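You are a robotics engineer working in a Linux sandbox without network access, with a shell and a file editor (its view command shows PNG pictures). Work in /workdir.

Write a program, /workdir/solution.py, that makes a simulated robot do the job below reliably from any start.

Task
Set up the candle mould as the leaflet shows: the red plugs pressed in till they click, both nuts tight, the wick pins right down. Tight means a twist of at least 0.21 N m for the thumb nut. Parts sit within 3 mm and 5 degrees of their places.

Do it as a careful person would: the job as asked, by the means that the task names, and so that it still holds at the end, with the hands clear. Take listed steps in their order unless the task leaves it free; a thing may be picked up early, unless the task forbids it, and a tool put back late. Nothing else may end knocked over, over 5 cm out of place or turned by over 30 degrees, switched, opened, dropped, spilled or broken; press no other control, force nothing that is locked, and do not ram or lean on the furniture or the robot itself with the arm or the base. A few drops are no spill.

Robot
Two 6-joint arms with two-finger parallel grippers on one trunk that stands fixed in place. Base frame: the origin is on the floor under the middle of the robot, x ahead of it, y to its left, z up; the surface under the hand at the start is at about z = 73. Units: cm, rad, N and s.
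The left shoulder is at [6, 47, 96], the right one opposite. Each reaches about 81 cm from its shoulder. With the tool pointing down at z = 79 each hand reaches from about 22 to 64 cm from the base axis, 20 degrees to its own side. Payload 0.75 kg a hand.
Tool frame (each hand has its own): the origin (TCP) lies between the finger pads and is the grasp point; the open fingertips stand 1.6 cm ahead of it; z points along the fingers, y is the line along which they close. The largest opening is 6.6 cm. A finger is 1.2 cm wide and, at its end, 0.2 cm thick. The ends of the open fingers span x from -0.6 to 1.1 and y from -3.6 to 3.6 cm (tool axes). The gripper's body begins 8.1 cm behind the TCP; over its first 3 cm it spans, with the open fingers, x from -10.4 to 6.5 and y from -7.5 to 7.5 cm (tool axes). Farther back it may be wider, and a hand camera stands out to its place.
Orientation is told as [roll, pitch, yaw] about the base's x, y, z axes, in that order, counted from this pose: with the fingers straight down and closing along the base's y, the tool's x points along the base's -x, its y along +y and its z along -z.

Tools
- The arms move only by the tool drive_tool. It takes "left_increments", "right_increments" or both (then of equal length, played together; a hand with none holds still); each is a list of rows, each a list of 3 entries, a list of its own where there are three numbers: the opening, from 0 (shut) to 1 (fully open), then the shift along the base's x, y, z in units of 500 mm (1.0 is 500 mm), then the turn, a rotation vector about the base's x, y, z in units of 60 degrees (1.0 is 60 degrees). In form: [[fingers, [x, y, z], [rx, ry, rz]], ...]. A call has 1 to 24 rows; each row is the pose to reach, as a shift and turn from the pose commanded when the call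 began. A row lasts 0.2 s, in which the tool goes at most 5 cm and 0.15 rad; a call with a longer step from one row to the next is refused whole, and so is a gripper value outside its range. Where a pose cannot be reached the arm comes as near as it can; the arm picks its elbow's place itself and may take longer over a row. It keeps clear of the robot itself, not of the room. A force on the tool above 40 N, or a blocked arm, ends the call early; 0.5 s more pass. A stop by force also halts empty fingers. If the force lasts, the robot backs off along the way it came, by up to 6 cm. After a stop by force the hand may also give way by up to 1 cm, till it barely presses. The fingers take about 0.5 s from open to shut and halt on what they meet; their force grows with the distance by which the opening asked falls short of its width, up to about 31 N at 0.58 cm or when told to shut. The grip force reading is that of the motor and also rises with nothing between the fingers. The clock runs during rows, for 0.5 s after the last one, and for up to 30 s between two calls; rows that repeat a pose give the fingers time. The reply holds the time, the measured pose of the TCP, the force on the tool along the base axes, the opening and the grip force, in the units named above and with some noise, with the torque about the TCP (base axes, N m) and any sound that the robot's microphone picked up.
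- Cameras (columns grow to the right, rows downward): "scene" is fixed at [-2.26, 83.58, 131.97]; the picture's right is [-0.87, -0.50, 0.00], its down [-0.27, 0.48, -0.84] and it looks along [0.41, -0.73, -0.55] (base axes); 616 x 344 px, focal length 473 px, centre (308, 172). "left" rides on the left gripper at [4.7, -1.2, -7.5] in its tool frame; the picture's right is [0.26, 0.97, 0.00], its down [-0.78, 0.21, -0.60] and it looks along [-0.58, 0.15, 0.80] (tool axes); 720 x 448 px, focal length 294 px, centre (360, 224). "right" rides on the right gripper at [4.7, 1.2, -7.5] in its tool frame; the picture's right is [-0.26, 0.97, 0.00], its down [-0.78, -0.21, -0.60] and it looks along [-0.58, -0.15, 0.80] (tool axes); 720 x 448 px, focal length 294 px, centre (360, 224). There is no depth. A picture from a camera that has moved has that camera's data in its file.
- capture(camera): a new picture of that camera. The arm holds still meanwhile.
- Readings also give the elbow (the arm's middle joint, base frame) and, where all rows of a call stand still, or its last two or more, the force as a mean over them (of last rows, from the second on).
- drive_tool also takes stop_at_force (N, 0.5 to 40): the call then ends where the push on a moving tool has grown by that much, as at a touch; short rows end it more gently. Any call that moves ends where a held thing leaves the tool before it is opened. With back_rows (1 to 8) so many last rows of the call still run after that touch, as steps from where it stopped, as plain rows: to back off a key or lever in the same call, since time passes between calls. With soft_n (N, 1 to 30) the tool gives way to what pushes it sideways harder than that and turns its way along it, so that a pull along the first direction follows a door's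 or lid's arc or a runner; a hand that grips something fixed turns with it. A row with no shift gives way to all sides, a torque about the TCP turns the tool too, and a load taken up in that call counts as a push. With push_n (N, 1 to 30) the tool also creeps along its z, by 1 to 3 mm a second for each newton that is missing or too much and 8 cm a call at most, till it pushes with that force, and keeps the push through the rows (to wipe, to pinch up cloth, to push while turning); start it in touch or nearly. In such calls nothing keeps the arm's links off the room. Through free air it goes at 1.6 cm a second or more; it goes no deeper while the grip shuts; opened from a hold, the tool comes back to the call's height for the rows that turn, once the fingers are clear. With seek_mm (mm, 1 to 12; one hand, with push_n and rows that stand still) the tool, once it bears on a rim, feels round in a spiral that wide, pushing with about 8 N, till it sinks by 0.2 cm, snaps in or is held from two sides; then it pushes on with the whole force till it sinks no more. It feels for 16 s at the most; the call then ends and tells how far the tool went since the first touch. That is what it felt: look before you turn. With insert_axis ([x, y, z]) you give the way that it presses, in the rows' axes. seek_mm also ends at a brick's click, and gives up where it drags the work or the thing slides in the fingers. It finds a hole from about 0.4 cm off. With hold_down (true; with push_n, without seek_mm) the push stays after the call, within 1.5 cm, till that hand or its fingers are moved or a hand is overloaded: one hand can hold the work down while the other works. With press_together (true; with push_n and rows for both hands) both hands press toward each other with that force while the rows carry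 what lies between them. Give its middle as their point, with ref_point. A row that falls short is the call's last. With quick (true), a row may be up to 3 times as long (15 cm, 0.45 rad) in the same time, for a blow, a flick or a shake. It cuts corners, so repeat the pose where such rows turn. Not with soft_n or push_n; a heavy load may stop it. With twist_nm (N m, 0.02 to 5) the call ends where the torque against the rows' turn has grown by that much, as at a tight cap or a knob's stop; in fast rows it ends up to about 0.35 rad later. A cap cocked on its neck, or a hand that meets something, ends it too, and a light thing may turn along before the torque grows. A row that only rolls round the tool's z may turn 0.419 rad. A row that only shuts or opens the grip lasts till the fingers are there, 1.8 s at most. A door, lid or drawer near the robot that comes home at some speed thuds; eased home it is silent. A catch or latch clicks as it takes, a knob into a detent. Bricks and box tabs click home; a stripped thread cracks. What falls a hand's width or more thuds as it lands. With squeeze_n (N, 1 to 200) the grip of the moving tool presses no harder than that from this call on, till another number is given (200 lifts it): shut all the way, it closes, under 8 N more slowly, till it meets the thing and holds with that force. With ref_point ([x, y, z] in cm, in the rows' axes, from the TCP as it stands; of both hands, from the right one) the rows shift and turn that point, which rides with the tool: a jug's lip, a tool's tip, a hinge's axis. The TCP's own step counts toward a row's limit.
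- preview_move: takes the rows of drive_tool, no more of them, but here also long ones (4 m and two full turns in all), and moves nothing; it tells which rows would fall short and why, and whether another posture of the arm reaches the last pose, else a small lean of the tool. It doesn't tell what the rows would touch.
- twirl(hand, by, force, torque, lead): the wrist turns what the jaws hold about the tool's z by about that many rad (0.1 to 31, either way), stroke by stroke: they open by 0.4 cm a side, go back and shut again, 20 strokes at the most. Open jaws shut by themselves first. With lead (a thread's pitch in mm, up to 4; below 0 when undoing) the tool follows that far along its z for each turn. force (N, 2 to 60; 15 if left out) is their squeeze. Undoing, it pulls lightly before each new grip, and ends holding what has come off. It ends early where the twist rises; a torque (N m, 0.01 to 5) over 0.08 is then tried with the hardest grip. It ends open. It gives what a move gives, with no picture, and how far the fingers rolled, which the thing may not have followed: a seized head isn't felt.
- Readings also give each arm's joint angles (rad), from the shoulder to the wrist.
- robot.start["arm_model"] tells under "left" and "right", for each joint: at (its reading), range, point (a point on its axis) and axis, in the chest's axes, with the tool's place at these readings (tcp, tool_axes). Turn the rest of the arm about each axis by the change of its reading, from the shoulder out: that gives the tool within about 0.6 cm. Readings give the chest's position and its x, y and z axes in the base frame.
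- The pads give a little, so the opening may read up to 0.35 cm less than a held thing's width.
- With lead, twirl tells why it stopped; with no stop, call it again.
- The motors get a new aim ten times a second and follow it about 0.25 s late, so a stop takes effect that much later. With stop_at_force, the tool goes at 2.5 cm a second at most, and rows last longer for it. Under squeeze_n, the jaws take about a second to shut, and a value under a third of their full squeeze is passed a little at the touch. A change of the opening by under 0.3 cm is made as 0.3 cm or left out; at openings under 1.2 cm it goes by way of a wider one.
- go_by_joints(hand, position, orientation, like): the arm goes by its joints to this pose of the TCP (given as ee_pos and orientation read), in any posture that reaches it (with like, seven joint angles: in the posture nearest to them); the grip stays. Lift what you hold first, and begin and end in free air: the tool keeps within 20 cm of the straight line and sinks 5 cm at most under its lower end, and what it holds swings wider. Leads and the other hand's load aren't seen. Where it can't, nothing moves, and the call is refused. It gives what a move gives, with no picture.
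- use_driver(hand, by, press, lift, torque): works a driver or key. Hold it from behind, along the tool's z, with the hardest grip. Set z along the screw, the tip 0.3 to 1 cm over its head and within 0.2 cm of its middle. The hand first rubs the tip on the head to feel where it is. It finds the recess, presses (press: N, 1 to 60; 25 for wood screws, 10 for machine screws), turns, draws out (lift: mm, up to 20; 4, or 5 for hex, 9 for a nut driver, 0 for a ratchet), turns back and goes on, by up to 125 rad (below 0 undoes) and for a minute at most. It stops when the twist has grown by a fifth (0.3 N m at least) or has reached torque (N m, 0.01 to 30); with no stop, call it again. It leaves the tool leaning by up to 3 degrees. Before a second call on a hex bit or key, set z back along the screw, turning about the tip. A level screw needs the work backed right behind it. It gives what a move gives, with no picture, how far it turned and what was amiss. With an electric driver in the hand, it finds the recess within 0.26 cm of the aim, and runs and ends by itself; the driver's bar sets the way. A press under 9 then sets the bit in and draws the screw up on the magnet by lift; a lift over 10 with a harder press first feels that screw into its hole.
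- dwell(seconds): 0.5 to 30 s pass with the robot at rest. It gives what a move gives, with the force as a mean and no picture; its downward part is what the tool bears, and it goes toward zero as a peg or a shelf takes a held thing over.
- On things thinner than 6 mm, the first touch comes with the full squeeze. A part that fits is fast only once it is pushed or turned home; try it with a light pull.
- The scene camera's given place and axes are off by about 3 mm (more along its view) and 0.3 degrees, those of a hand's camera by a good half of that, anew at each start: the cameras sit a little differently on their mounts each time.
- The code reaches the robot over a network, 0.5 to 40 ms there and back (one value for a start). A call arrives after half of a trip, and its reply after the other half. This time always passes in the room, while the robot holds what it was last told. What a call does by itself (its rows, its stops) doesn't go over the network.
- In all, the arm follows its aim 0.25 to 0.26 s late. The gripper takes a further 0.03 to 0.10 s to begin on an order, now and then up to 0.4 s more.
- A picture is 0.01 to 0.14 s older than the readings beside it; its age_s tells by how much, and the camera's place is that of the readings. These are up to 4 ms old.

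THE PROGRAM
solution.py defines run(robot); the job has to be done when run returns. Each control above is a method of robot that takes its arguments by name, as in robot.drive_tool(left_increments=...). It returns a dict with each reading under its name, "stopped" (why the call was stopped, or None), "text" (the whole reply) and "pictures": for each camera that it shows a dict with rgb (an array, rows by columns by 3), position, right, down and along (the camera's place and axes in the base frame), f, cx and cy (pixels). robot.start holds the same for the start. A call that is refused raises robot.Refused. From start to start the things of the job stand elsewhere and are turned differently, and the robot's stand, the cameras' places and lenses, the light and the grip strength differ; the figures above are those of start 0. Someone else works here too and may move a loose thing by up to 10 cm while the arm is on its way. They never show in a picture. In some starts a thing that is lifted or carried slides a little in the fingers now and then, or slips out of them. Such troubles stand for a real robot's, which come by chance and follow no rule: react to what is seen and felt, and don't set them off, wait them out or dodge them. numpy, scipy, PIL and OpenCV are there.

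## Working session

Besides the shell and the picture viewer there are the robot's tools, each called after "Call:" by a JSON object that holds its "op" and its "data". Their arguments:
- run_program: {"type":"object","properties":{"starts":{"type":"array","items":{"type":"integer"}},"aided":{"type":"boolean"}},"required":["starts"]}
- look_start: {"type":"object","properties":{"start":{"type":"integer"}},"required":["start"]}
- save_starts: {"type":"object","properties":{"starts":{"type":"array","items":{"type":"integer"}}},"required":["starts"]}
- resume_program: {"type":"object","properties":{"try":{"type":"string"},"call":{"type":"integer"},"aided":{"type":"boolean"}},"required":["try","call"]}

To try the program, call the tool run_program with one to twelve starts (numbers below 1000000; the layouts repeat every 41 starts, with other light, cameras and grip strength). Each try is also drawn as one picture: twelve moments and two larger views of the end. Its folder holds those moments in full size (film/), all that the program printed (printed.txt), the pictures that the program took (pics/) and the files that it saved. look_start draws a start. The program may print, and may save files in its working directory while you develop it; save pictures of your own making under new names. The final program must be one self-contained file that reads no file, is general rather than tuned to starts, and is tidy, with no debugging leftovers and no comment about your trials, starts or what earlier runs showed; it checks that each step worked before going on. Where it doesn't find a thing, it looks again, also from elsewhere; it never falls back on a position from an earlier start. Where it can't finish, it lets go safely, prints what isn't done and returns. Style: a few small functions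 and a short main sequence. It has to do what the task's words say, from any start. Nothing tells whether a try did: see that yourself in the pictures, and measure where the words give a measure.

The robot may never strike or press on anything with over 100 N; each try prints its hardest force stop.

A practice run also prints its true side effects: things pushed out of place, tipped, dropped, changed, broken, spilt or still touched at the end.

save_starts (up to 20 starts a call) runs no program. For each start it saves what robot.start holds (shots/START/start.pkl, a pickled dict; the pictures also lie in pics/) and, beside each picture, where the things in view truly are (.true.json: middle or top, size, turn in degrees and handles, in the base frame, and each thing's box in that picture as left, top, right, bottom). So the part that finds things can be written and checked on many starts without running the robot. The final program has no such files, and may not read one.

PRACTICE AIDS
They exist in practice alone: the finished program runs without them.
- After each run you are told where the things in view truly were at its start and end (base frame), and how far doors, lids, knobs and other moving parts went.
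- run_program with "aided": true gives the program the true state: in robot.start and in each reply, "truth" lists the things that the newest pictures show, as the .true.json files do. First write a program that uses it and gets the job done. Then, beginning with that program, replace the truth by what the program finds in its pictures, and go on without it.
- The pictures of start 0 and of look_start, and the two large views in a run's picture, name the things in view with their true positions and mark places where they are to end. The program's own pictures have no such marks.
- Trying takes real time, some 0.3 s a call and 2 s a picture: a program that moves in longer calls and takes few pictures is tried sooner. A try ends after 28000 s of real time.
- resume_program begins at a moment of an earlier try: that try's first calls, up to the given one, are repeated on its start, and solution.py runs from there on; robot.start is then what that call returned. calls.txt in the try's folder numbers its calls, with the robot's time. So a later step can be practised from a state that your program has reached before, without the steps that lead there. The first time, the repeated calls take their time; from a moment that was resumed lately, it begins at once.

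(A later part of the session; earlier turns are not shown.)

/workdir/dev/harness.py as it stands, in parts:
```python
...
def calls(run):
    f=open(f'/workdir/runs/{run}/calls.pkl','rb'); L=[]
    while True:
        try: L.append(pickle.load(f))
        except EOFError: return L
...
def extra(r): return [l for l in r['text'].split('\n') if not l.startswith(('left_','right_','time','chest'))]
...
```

View /workdir/runs/042_start249/film.png

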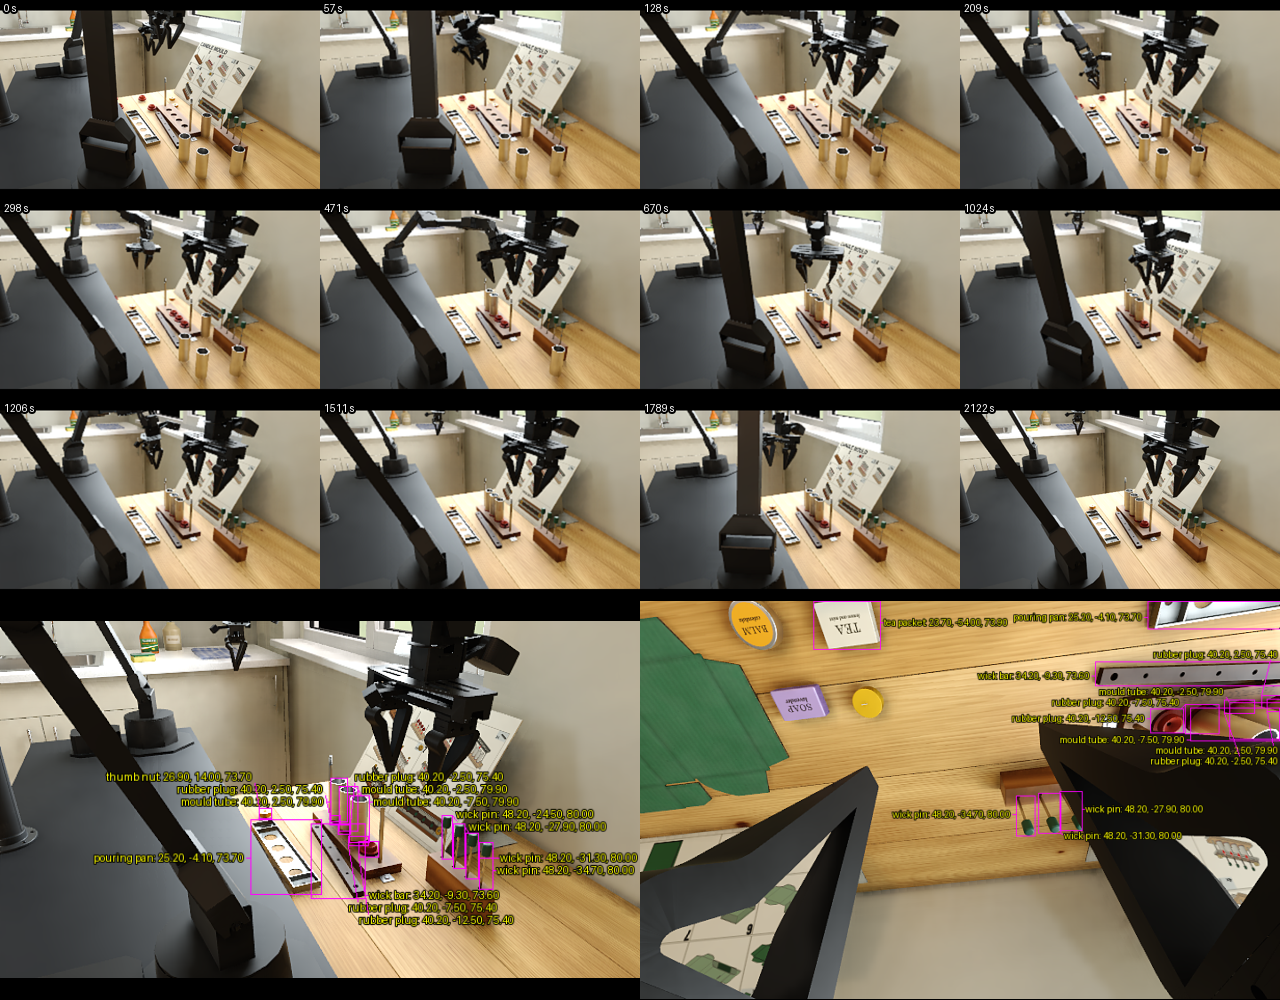

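```bash
cd /workdir; sed -n 198,225p runs/042_start249/calls.txt; ls runs/042_start249/pics | head -400 | tr '\n' ' ' | cut -c1-1800; echo; cat dev/sheet.py; sed -n 1,60p dev/t47.py
```

```text
198 421.8 s drive_tool
199 423.3 s drive_tool
200 423.3 s capture
201 429.3 s drive_tool
202 430.6 s drive_tool
203 430.6 s capture
204 432.4 s drive_tool
205 434.5 s drive_tool
206 435.4 s drive_tool
207 436.7 s drive_tool
208 441.2 s drive_tool
209 441.9 s go_by_joints
210 443.0 s drive_tool
211 444.7 s drive_tool
212 447.5 s drive_tool
213 448.4 s drive_tool
214 448.4 s capture
215 451.1 s drive_tool
216 451.1 s capture
217 453.7 s drive_tool
218 453.7 s capture
219 463.2 s drive_tool
220 468.3 s drive_tool
221 470.2 s drive_tool
222 471.1 s drive_tool
223 471.1 s capture
224 473.4 s drive_tool
225 473.4 s capture
000_left.json 000_left.png 000_right.json 000_right.png 000_scene.json 000_scene.png 008_left.json 008_left.png 010_left.json 010_left.png 013_left.json 013_left.png 015_left.json 015_left.png 018_left.json 018_left.png 020_left.json 020_left.png 023_left.json 023_left.png 025_left.json 025_left.png 028_left.json 028_left.png 030_left.json 030_left.png 033_left.json 033_left.png 035_left.json 035_left.png 039_right.json 039_right.png 041_right.json 041_right.png 044_right.json 044_right.png 046_right.json 046_right.png 049_right.json 049_right.png 051_right.json 051_right.png 054_right.json 054_right.png 056_right.json 056_right.png 059_right.json 059_right.png 061_right.json 061_right.png 064_right.json 064_right.png 066_right.json 066_right.png 071_left.json 071_left.png 080_left.json 080_left.png 087_left.json 087_left.png 090_left.json 090_left.png 098_left.json 098_left.png 1000_left.json 1000_left.png 1002_left.json 1002_left.png 1004_left.json 1004_left.png 1006_left.json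 1006_left.png 1008_left.json 1008_left.png 1010_left.json 1010_left.png 1012_left.json 1012_left.png 1014_left.json 1014_left.png 1016_left.json 1016_left.png 1019_right.json 1019_right.png 1021_right.json 1021_right.png 1023_right.json 1023_right.png 1025_right.json 1025_right.png 1027_right.json 1027_right.png 1029_right.json 1029_right.png 1031_right.json 1031_right.png 1033_right.json 1033_right.png 1035_right.json 1035_right.png 1037_right.json 1037_right.png 1039_right.json 1039_right.png 1042_right.json 1042_right.png 1044_right.json 1044_right.png 1046_right.json 1046_right.png 104_left.json 104_left.png 1052_left.json 1052_left.png 1054_left.json 1054_left.png 1056_left.json 1056_left.png 115_left.json 115_left.png 119_left.json 119_left.png 128_left.json 128_left.png 138_left.json 138_

import sys,glob,cv2,numpy as np,os
# contact sheet from pics/: sheet.py RUN a b [w]
run,a,b=sys.argv[1],int(sys.argv[2]),int(sys.argv[3]); w=int(sys.argv[4]) if len(sys.argv)>4 else 480; ims=[]
for f in sorted(glob.glob(f'/workdir/runs/{run}/pics/*.png'),key=lambda f:int(os.path.basename(f).split('_')[0])):
    n=int(os.path.basename(f).split('_')[0])
    if a<=n<=b:
        im=cv2.resize(cv2.imread(f),(w,w*448//720),interpolation=cv2.INTER_AREA); cv2.putText(im,os.path.basename(f)[:-4],(5,18),0,.6,(0,255,255),2); ims.append(im)
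c=1440//w
while len(ims)%c: ims.append(0*ims[0])
cv2.imwrite('/workdir/v/a.png',np.vstack([np.hstack(ims[i:i+c]) for i in range(0,len(ims),c)]))
import sys
from harness import *
L=calls(sys.argv[1])
for n in range(int(sys.argv[2]),int(sys.argv[3])):
    name,k,r=L[n]; side='left' if 'left_ee_pos' in r else 'right'
    inc=[b for a,b in k.items() if a.endswith('increments')]
    tr=[(t['centre'],t['tilt']) for t in r.get('truth') or [] if t['name']==sys.argv[4]] if len(sys.argv)>4 and name=='capture' else ''
    print(n,name,side,len(inc[0]) if inc else '',(round(inc[0][-1][0]*6.6,2),np.round(np.array(inc[0][-1][1])*50,2).tolist()) if inc else '',k.get('squeeze_n',''),r.get(side+'_ee_pos'),r.get(side+'_contact_force'),r.get(side+'_grip_width'),r.get(side+'_finger_force'),[l for l in extra(r) if 'heard' in l or 'stop' in l],tr)
```

```bash
cd /workdir/dev; python t47.py 042_start249 198 226 "mould tube" 2>&1 | cut -c1-420; python sheet.py 042_start249 212 236 480
```

```text
198 drive_tool left 3 (5.8, [0.24, 0.29, 0.94])  [28.89, 43.09, 103.98] [0.2, 0.4, 0.5] 4.74 0.0 [] 
199 drive_tool left 5 (5.8, [-0.31, -0.47, 6.07])  [28.89, 43.09, 103.99] [1.3, 0.0, 0.2] 4.74 0.1 [] 
200 capture right    None None None None [] [([33.1, -37.0, 77.2], 0), ([40.2, -2.5, 79.9], 0), ([40.2, 2.5, 79.9], 0), ([43.2, -39.9, 77.2], 0)]
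201 drive_tool left 22 (4.4, [-6.38, -34.65, 2.27])  [28.88, 43.09, 103.99] [-0.2, 0.3, 0.8] 4.74 0.1 [] 
202 drive_tool left 4 (4.4, [0.03, 0.19, -6.27])  [28.88, 43.09, 103.99] [-0.2, -0.8, 1.3] 4.74 0.0 [] 
203 capture right    None None None None [] [([33.1, -37.0, 77.2], 0), ([40.2, -2.5, 79.9], 0), ([40.2, 2.5, 79.9], 0), ([43.2, -39.9, 77.2], 0)]
204 drive_tool left 6 (4.4, [-0.21, -0.03, -4.49])  [28.88, 43.09, 103.99] [-0.1, -0.5, 0.8] 4.74 0.1 [] 
205 drive_tool left 8 (4.4, [0.04, -0.14, -0.7])  [28.88, 43.09, 103.99] [-0.2, -0.4, -1.5] 4.74 0.0 [] 
206 drive_tool left 1 (0.0, [0.0, 0.0, 0.0]) 30 [28.88, 43.09, 103.99] [0.5, -0.4, 0.3] 4.74 0.0 [] 
207 drive_tool left 4 (0.0, [0.57, 0.28, 2.57])  [28.88, 43.09, 104.0] [-0.6, -0.9, -0.4] 4.74 0.1 [] 
208 drive_tool left 22 (0.0, [-1.85, 22.6, 1.73])  [28.88, 43.09, 104.0] [0.5, -0.4, 0.4] 4.74 0.1 ['stopped in row 12 (right hand): the held thing left the tool; the commanded pose is now the measured one'] 
209 go_by_joints left    [28.88, 43.09, 104.0] [0.2, 0.1, 0.7] 4.74 0.1 [] 
210 drive_tool left 3 (4.4, [0.0, 0.17, -0.22])  [28.88, 43.09, 104.0] [0.2, -0.4, 0.1] 4.74 0.0 ['heard: thud'] 
211 drive_tool left 6 (4.4, [0.23, -0.11, 5.84])  [28.88, 43.1, 104.0] [0.2, 0.9, -0.2] 4.74 0.3 ['heard: thud'] 
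212 drive_tool left 11 (4.4, [-4.94, -0.62, 11.63])  [28.88, 43.1, 104.0] [-0.4, -0.7, -0.3] 4.74 0.0 [] 
213 drive_tool left 1 (6.6, [0.0, 0.0, 0.0])  [28.88, 43.1, 104.0] [-1.2, -0.4, 0.5] 4.74 0.1 [] 
214 capture right    None None None None [] [([15.0, -36.8, 1.7], 90), ([40.2, -2.5, 79.9], 0), ([40.2, 2.5, 79.9], 0), ([43.2, -39.9, 77.2], 0)]
215 drive_tool left 10 (6.6, [1.57, -3.46, -0.19])  [28.88, 43.1, 104.0] [0.4, -0.6, 0.6] 4.74 0.1 [] 
216 capture right    None None None None [] [([15.0, -36.8, 1.7], 90), ([40.2, -2.5, 79.9], 0), ([40.2, 2.5, 79.9], 0), ([43.2, -39.9, 77.2], 0)]
217 drive_tool left 10 (6.6, [3.58, -0.77, -0.02])  [28.88, 43.1, 104.0] [-0.6, -0.5, -0.9] 4.74 0.0 [] 
218 capture right    None None None None [] [([15.0, -36.8, 1.7], 90), ([40.2, -2.5, 79.9], 0), ([40.2, 2.5, 79.9], 0), ([43.2, -39.9, 77.2], 0)]
219 drive_tool left 18 (6.6, [-11.9, -12.41, 4.11])  [28.88, 43.1, 104.01] [-0.7, -0.3, 0.4] 4.74 0.1 [] 
220 drive_tool left 22 (4.75, [15.22, -42.81, -4.28])  [44.09, 0.63, 98.85] [-2.2, 1.9, -2.0] 4.74 0.1 [] 
221 drive_tool left 7 (4.75, [-4.74, -10.75, -4.22])  [39.51, -10.01, 94.45] [-2.7, 5.2, 0.0] 4.74 0.0 [] 
222 drive_tool left 1 (6.6, [0.0, 0.0, 0.0])  [39.54, -10.13, 94.22] [0.8, -0.1, 0.9] 6.6 0.1 [] 
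223 capture right    None None None None [] [([15.0, -36.8, 1.7], 90), ([40.2, -2.5, 79.9], 0), ([40.2, 2.5, 79.9], 0), ([43.2, -39.9, 77.2], 0)]
224 drive_tool left 8 (6.6, [-5.84, -0.98, 0.54])  [33.72, -11.12, 93.67] [1.9, -4.4, 0.3] 6.6 0.0 [] 
225 capture right    None None None None [] [([15.0, -36.8, 1.7], 90), ([40.2, -2.5, 79.9], 0), ([40.2, 2.5, 79.9], 0), ([43.2, -39.9, 77.2], 0)]
```

View /workdir/v/a.png

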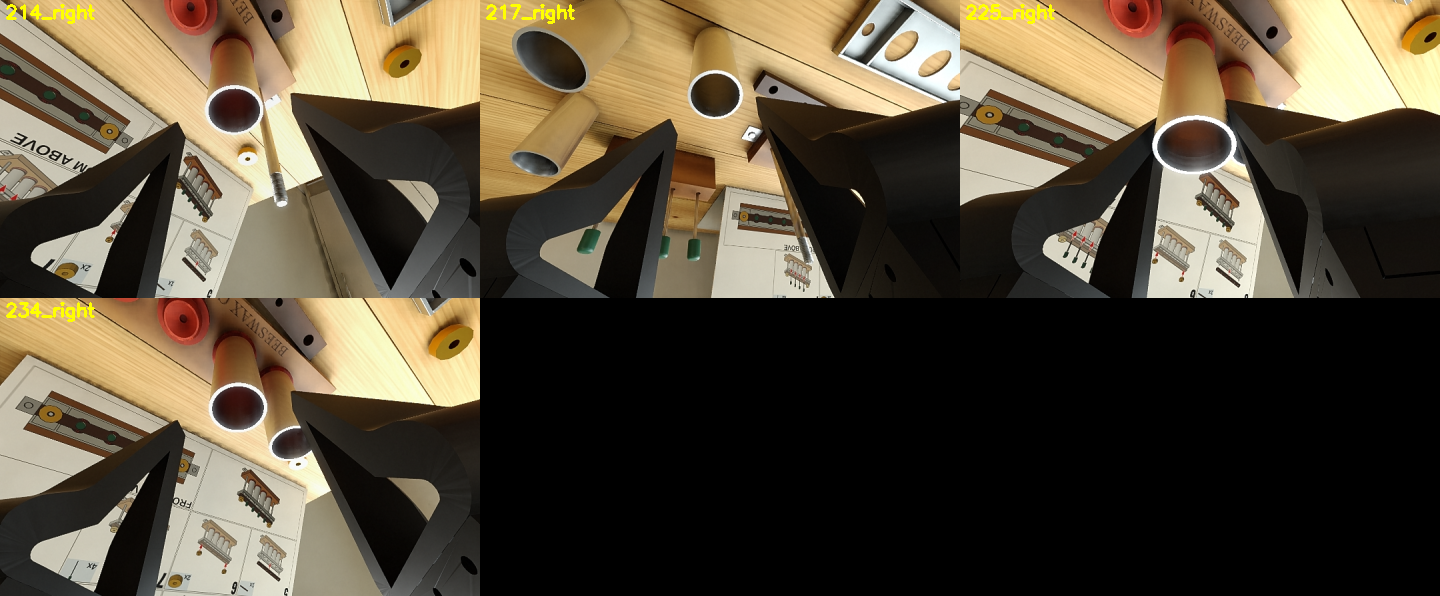

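```bash
cd /workdir/dev; cat > t60.py <<'E'
import sys
from harness import *
L=calls(sys.argv[1]); side=sys.argv[4]
for n in range(int(sys.argv[2]),int(sys.argv[3])):
    name,k,r=L[n]
    inc=[b for a,b in k.items() if a.endswith('increments')]
    print(n,name,r.get('time_s'),{a:b for a,b in k.items() if not a.endswith('increments')},len(inc[0]) if inc else '',(round(inc[0][-1][0]*6.6,2),np.round(np.array(inc[0][-1][1])*50,2).tolist()) if inc else '',r.get(side+'_ee_pos'),r.get(side+'_orientation'),r.get(side+'_grip_width'),r.get(side+'_finger_force'),[l for l in extra(r) if 'heard' in l or 'stop' in l])
    if n==208: print([np.round(np.array(x[1])*50,1).tolist() for x in inc[0]])
E
python t60.py 042_start249 204 214 right | cut -c1-900; grep -n "go_by_joints" -B22 -A14 ../solution.py | sed -n 1,140p
```

```text
204 drive_tool 432.4 {} 6 (4.4, [-0.21, -0.03, -4.49]) [33.59, -36.78, 81.38] [-0.032, -0.004, 0.436] 4.41 0.0 []
205 drive_tool 434.5 {} 8 (4.4, [0.04, -0.14, -0.7]) [33.58, -36.88, 80.65] [-0.031, -0.005, 0.438] 4.41 0.0 []
206 drive_tool 435.4 {'squeeze_n': 30} 1 (0.0, [0.0, 0.0, 0.0]) [33.55, -36.9, 80.62] [-0.032, -0.003, 0.436] 3.35 33.0 []
207 drive_tool 436.7 {} 4 (0.0, [0.57, 0.28, 2.57]) [33.47, -36.96, 82.41] [-0.033, 0.004, 0.431] 3.35 32.9 []
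208 drive_tool 441.2 {} 22 (0.0, [-1.85, 22.6, 1.73]) [40.08, -26.08, 82.46] [-0.037, 0.007, 0.707] 0.0 26.0 ['stopped in row 12 (right hand): the held thing left the tool; the commanded pose is now the measured one']
[[0.1, 0.5, -0.4], [0.8, 1.4, -0.4], [1.5, 2.2, -0.4], [2.2, 3.2, -0.4], [2.8, 4.1, -0.4], [3.4, 5.1, -0.4], [4.0, 6.1, -0.3], [4.6, 7.1, -0.3], [5.1, 8.2, -0.3], [5.5, 9.2, -0.3], [6.0, 10.3, -0.3], [6.4, 11.4, -0.3], [5.3, 12.4, 0.2], [5.0, 13.6, -0.3], [4.1, 14.5, 1.0], [3.4, 15.6, 1.7], [3.1, 16.6, 2.2], [1.6, 17.8, 2.2], [0.1, 19.0, 2.2], [-1.4, 20.2, 2.1], [-1.9, 21.5, 1.7], [-1.8, 22.6, 1.7]]
209 go_by_joints 441.9 {'hand': 'right', 'position': [40.48, -25.83, 83.26], 'orientation': [-0.04, -0.015, 0.707], 'like': [0.569, 0.389, 0.0, 1.871, -0.047, 0.885, -0.11]}   [40.09, -26.12, 82.46] [-0.039, 0.009, 0.709] 0.0 26.3 []
210 drive_tool 443.0 {} 3 (4.4, [0.0, 0.17, -0.22]) [40.09, -26.13, 82.47] [-0.04, 0.01, 0.712] 4.42 0.1 ['heard: thud']
211 drive_tool 444.7 {} 6 (4.4, [0.23, -0.11, 5.84]) [40.1, -26.17, 87.34] [-0.043, 0.014, 0.709] 4.42 0.1 ['heard: thud']
212 drive_tool 447.5 {} 11 (4.4, [-4.94, -0.62, 11.63]) [35.54, -26.64, 99.16] [-0.033, -0.028, -0.26] 4.42 0.1 []
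213 drive_tool 448.4 {} 1 (6.6, [0.0, 0.0, 0.0]) [35.53, -26.6, 99.18] [-0.031, -0.026, -0.262] 6.6 0.1 []
583-        self.opening = FULL_WIDTH
584-        self.held, self.hold, self.grip = None, None, None
585-        self.heard = ""
586-        self.read(start)
587-        self.goal, self.aim = self.q, self.q + lag(self.q, 0)
588-
589-    def read(self, reply):
590-        self.reply = reply
591-        self.q = joints_for(inv(self.mount) @ read_pose(reply, self.side))
592-        self.width = reply[self.side + "_grip_width"]
593-        self.heard += reply.get("text", "").partition("heard:")[2].split("\n")[0]
594-
595-    def tool(self):
596-        return self.geometry.tool(self.q)
597-
598-    def restart(self):
599-        """Gives the arm an absolute aim where it stands, so that all later shifts count from a known pose."""
600-        T = self.mount @ links(self.q + lag(self.q, 0))[2]
601-        M = T @ DOWN
602-        angles = np.round([np.arctan2(M[2, 1], M[2, 2]), -np.arcsin(M[2, 0]), heading(M)], 3).tolist()
603-        told = {self.side + "_ee_pos": T[:3, 3].round(2).tolist(), self.side + "_orientation": angles}
604-        try:
605:            self.read(self.robot.go_by_joints(hand=self.side, position=told[self.side + "_ee_pos"], orientation=angles,
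606-                                              like=self.reply[self.side + "_joint angles"]))
607-            self.goal, self.aim = self.q, joints_for(inv(self.mount) @ read_pose(told, self.side))
608-        except self.robot.Refused:
609-            self.goal = self.aim = self.q
610-
611-    def send(self, aims, **options):
612-        """Plays these joint aims, one a row."""
613-        rows = [self.aim]
614-        for aim in aims:
615-            step = offset(inv(links(rows[-1])[2]) @ links(aim)[2])
616-            count = int(max(norm(step[:3]) / 4.5, norm(step[3:]) / 0.14)) + 1
617-            rows += list(np.linspace(rows[-1], aim, count + 1)[1:])
618-        for first in range(1, len(rows), 22):
619-            start, increments = links(self.aim)[2], []
```

```bash
cd /workdir/runs; for d in 0[2-4][0-9]_start*; do if [ -f $d/log.txt ]; then awk -v d=$d '/^  pick /{p=$2} /Trying again, since.*left the tool/{printf "%s slip %s\n", d, p; s=p; n=0} /^  found /{ if (s!="" && n<1) {print "      ", $0; n++} } /Not done/{print "      ", $0}' $d/log.txt; fi; done 2>/dev/null | cut -c1-170 | tail -90
```

```text
025_start0 slip tube
         found tube [6.44 3.12] 0.87 291
       Not done: the fingers get no hold on a nut. Still to be put in place: pins.
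       Not done: a bar does not sit right. Still to be put in place: nothing.
       Not done: there is no way to bring a bar to its place. Still to be put in place: bar, nuts, pins.
025_start28 slip nut
         found nut [-11.69  -3.27] 0.87 173
       Not done: there is no way to bring a plug to its place. Still to be put in place: plugs, tubes, pan, bar, nuts, pins.
025_start33 slip plug
         found plug [ 0.24 -2.41] 0.69 60
       Not done: there is no way to bring a plug to its place. Still to be put in place: plugs, tubes, pan, bar, nuts, pins.
025_start34 slip plug
         found plug [-8.05 27.35] 0.9 219
       Not done: there is no way to bring a bar to its place. Still to be put in place: bar, nuts, pins.
       Not done: the right arm has no clear way. Still to be put in place: plugs, tubes, pan, bar, nuts, pins.
       Not done: the fingers get no hold on a nut. Still to be put in place: pins.
026_start14 slip plug
         found on mould plug -7.5 False
       Not done: the fingers get no hold on a nut. Still to be put in place: pins.
026_start16 slip tube
         found tube [ -6.41 -22.49] 0.92 290
       Not done: a plug does not sit right. Still to be put in place: nothing.
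       Not done: a plug does not sit right. Still to be put in place: nothing.
       Not done: the fingers get no hold on a nut. Still to be put in place: pins.
026_start47 slip tube
         found tube [ 6.37 -9.52] 0.92 288
026_start47 slip pan
         found on mould pan 0 True
026_start47 slip nut
         found nut [ 5.54 25.67] 0.88 195
       Not done: the fingers get no hold on a nut. Still to be put in place: pins.
026_start59 slip tube
         found tube [ 8.55 10.04] 0.63 78
026_start59 slip tube
       Not done: a tube could not be put in its place. Still to be put in place: tubes, pan, bar, nuts, pins.
       Not done: a plug does not sit right. Still to be put in place: nothing.
026_start74 slip pan
         found pan [-17.23  -0.35] 1.0 354
026_start74 slip nut
         found nut [-12.     1.84] 0.68 197
       Not done: a nut could not be put in its place. Still to be put in place: nuts, pins.
       Not done: a plug does not sit right. Still to be put in place: nothing.
027_start19 slip nut
         found nut [-13.47  16.83   0.02] [-0.  0.  1.] 0.9 208
028_start15 slip plug
028_start4 slip tube
029_start0 slip bar
         found bar [-11.82  -5.06   0.01] [0. 0. 1.] 0.95 329
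029_start15 slip nut
         found nut [ 2.55 22.94 -0.01] [-0.  0.  1.] 0.91 208
       Not done: a tube could not be put in its place. Still to be put in place: tubes, pan, bar, nuts, pins.
029_start28 slip pan
         found pan [-16.1  -10.75  -0.04] [-0.  0.  1.] 1.0 330
       Not done: a plug does not go into its place. Still to be put in place: plugs, tubes, pan, bar, nuts, pins.
029_start59 slip plug
         found on mould plug -7.5 False
029_start74 slip bar
         found bar [-11.13   5.86   0.04] [0. 0. 1.] 0.96 265
029_start74 slip nut
         found nut [-6.48 15.64 -0.01] [0. 0. 1.] 0.96 207
030_start27 slip tube
         found tube [ 5.28 -9.13  1.72] [0.47 0.88 0.  ] 0.89 164
       Not done: a pan does not sit right. Still to be put in place: pan.
030_start30 slip bar
         found bar [-12.98  -5.19   0.03] [ 0. -0.  1.] 1.0 338
030_start30 slip nut
         found nut [-6.45 -3.89  0.04] [ 0. -0.  1.] 0.94 209
       Not done: a tube could not be put in its place. Still to be put in place: tubes, pan, bar, nuts, pins.
030_start59 slip tube
         found tube [ -9.42 -10.1    1.75] [-0.76 -0.65  0.  ] 0.79 113
       Not done: a pan does not sit right. Still to be put in place: pan.
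040_start180 slip nut
         found nut [-2.05 19.12  0.03] [-0. -0.  1.] 0.93 207
040_start182 slip tube
         found tube [  1.53 -53.47   1.74] [ 1.   -0.05  0.  ] 0.95 111
040_start182 slip nut
         found nut [-17.05  -0.28  -0.02] [-0. -0.  1.] 0.93 207
042_start249 slip tube
         found tube [ -6.29 -38.44   0.02] [-0. -0.  1.] 0.72 122
       Not done: a tube could not be put in its place. Still to be put in place: tubes, pan, bar, nuts, pins.
```

```bash
cd /workdir; grep -n "^def \|^class \|^    def " solution.py | sed -n 1,220p | awk '{printf "%s | ", $0} END {print ""}' | cut -c1-9000
```

```text
27:class Trouble(Exception): | 33:def pose(shift=(0, 0, 0), turn=(0, 0, 0)): | 40:def about(axis, angle): | 44:def nudge(x): | 48:def swing(T): | 53:def offset(T): | 58:def apply(T, points): | 62:def heading(T): | 66:def bearing(T, point): | 71:def flat(x, y, z=0.0, yaw=0.0): | 75:def upright(T): | 79:def spread(*sigmas): | 83:def carried(doubt, T): | 93:def pointing(yaw, tilt): | 103:def box(x, y, z): | 107:def drum(radius, z, y=0.0): | 112:def faces(corners): | 119:def edge(points, along, outward, tone): | 124:def ring(radius, z, count, tone=ANY, y=0.0): | 130:def line(a, b, count, outward, tone=ANY): | 136:def oblong(x, y, z, count, tone=ANY): | 142:class Shape: | 145:    def __init__(self, solids, edges, rods=()): | 151:    def outline(self, eye): | 162:    def placed(self, T): | 216:def finger_poses(width): | 220:def hand_faces(width): | 224:def fingertips(width): | 235:def skin(solids, spacing): | 246:def distances(points, solids): | 255:def hidden(points, eye, solids, margin): | 268:class View: | 271:    def __init__(self, picture, camera, screens, joints=None): | 280:    def project(self, points): | 284:    def sample(self, pixels): | 288:    def shows(self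, points, solids=()): | 297:def probe(view, shape, T, solids, reach): | 323:def probe_all(views, *rest): | 327:def nearest_edges(strength, reach): | 337:def search(views, shape, T, doubt, solids): | 360:class Fit: | 367:    def merit(self): | 371:def fit(views, shape, T, doubt, solids=()): | 390:def edge_map(views, corner, size, z): | 410:def candidates(views, shape, attitudes, z, area, count, blur=1.0): | 428:def headings(first, last, step, T=np.eye(4)): | 441:def links(q): | 448:def joints_for(tool): | 472:def allowed(q, reserve=0): | 480:def arc_length(step): | 485:def jacobian(q, point): | 492:def lag(q, way): | 500:def read_pose(reply, side): | 505:def camera_pose(picture): | 512:class Geometry: | 519:    def __init__(self, shoulder): | 525:    def root(self): | 528:    def tool(self, q, errors=None): | 532:    def joints(self, tool, reserve=0): | 537:    def sensitivity(self, q): | 542:    def learn(self, q, seen, found): | 548:    def shift_tool(self, T): | 554:    def solve(self): | 566:class Stopped(Trouble): | 570:class Arm: | 573:    def __init__(self, robot, side): | 589:    def read(self, reply): | 595:    def tool(self): | 598:    def restart(self): | 611:    def send(self, aims, **options): | 630:    def follow(self, path, pace=3.5, **options): | 645:    def glide(self, *poses, pace=1.5, **options): | 652:    def back_off(self): | 659:    def settle(self, T, points, tolerance): | 675:    def press(self, point, force): | 681:    def open(self, width): | 685:    def close(self, force): | 689:    def grips(self, hold): | 693:    def look(self): | 697:    def align_lens(self, views): | 708:    def solids(self): | 713:    def gaps(self, q, solids, width=None, load=True): | 724:    def line(self, start, end): | 731:    def raised(self, T, height): | 737:    def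 climb(self, q, height, solids): | 752:    def route(self, goal, solids, lowest): | 766:    def low_route(self, goal, solids, edge): | 806:class Grip: | 813:    def tool(self, tilt): | 819:class Pinch(Grip): | 823:    def tool(self, tilt): | 827:def pinches(z, span, depths): | 832:def across(shifts, span, z=0.25): | 838:class Kind: | 859:    def __post_init__(self): | 862:    def bottom(self, T): | 865:    def fallen(self, angle): | 901:class Part: | 908:def on_mould(T): | 912:def resting(kind, T, shift): | 921:def closest(views, point): | 927:def in_range(views, kind, T): | 932:def looks_like(kind, T, views, solids): | 955:def mirror(arm): | 959:class Bench: | 962:    def __init__(self, robot): | 971:    def other(self, arm): | 974:    def solids(self, *skip): | 978:    def obstacles(self, arm, *skip): | 981:    def travel(self, arm, goal): | 992:    def park(self, arm): | 996:    def viewpoints(self, arm, target, yaw, tilt, distance): | 1007:    def look(self, arm): | 1018:    def tour(self, arm, stops): | 1031:    def find_base(self, arm): | 1053:    def survey(self): | 1066:    def find_fixtures(self, views): | 1080:    def guesses(self, kind, views, toppled): | 1089:    def detect(self, kind, views, guesses, sure): | 1101:    def judge(self, views, part, T): | 1115:    def detect_on_mould(self, kind, views): | 1126:    def clicks(self): | 1130:    def explore(self): | 1140:    def count(self, kind, home=False): | 1143:    def missing(self, kind): | 1146:    def review(self, views, lost, sure): | 1159:    def search(self, lost): | 1182:class Hold: | 1188:    def tool(self): | 1192:def rise(kind, T): | 1199:def guises(kind, T, outward, turns): | 1212:def stance(hold, poses, hoist, solids): | 1235:class Carry: | 1244:def cheapest(part, starts, ends): | 1250:def lowest_cost(table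): | 1254:class Planner(Bench): | 1257:    def holds(self, kind, grips, tilts): | 1260:    def pinches(self, kind): | 1263:    def hoist(self, kind, T): | 1268:    def stances(self, kind, T, *skip, extra=(), holds=None, turns=range(-120, 121, 12)): | 1278:    def starts(self, part, *skip): | 1287:    def loose(self, *kinds): | 1291:    def open_spots(self, kind): | 1297:    def middle(self): | 1301:    def places(self, part, near, attitudes): | 1314:    def stations(self, part, near): | 1324:    def shelve(self, part, stations, next_cost): | 1336:    def relay(self, part): | 1344:    def make_room(self, T, works): | 1363:    def free(self, part, near, next_cost): | 1369:    def toward(self, kind, y): | 1400:    def later(self, part, T): | 1406:    def rescue(self, part): | 1413:    def poke(self, part, *points): | 1434:class Lost(Trouble): | 1438:class Hands(Planner): | 1441:    def approach(self, hold, T): | 1447:    def locate(self, arm, part, T): | 1458:    def lift(self, arm): | 1461:    def grasp(self, carry): | 1475:    def bring(self, arm, T): | 1478:    def room(self, hold): | 1485:    def let_go(self, arm, width): | 1496:    def regard(self, arm, helped=()): | 1515:    def view_of(self, arm, target): | 1523:    def feet(self, arm): | 1527:    def height(self, arm): | 1530:    def over(self, arm, T, z, x=0, y=0, yaw=0): | 1534:    def enter(self, arm, T): | 1550:    def press_home(self, arm, T, extras=(0, 4, 8, 12)): | 1563:    def press_again(self, part): | 1574:    def guide_home(self, arm, T): | 1587:    def slide_home(self, arm, T): | 1599:    def set_down(self, arm, T): | 1605:    def put(self, arm, T): | 1614:    def check(self, arm, part, T): | 1625:    def tamp(self, part, T): | 1638:    def shove(self, part): | 1656:    def find_anew(self, part): | 1660: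    def put_back(self, carry): | 1675:    def recover(self, carry): | 1684:    def move(self, carry): | 1714:class Nut: | 1717:    def __init__(self, job, part): | 1734:    def arc(self, hold, solids): | 1744:    def step(self): | 1747:    def swing_to(self, step): | 1751:    def take_hold(self, flats, squeeze): | 1763:    def twist(self): | 1769:    def spin(self, first, last): | 1774:    def wind(self, first, last): | 1786:    def turn_to(self, flats, stroke, squeeze): | 1802:    def run_down(self, flats): | 1818:class Job(Hands): | 1819:    def fill(self, kind, y): | 1833:    def retreat(self, kind): | 1842:    def rescue_all(self): | 1850:    def secure(self, y): | 1859:    def step(self, kind): | 1868:    def tighten(self): | 1880:    def faults(self): | 1893:    def finish(self): | 1905:    def withdraw(self): | 1917:def run(robot): | 
```

```bash
cd /workdir/runs; python3 - <<'E'
import glob,re
cov={}
allused=set()
for d in glob.glob('*_start*'):
    b,s=d.split('_start'); s=int(re.match(r'\d+',s).group()); allused.add(s)
    if b in('040','041','042'): cov.setdefault(s%41,[]).append((b,s))
print('not covered',[l for l in range(41) if l not in cov])
for b in('040','041','042'): print(b,sorted(l for l,v in cov.items() if any(x==b for x,_ in v)))
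print(max(allused))
E
cd /workdir; cmp solution.py dev/final_041.py && echo same; grep -n -i "open(\|pickle\|truth\|debug\|start [0-9]\|trial" solution.py | grep -v "arm.open\|self.open\|def open" | head; df -h /workdir | tail -1
```

```text
not covered [2, 7, 11, 27, 35]
040 [0, 4, 5, 6, 8, 14, 16, 18, 28, 29, 31, 33]
041 [1, 12, 13, 15, 17, 20, 21, 22, 23, 24, 25, 34]
042 [3, 9, 10, 19, 26, 30, 32, 36, 37, 38, 39, 40]
286
same
/dev/vda        252G   16G   66G  19% /
```

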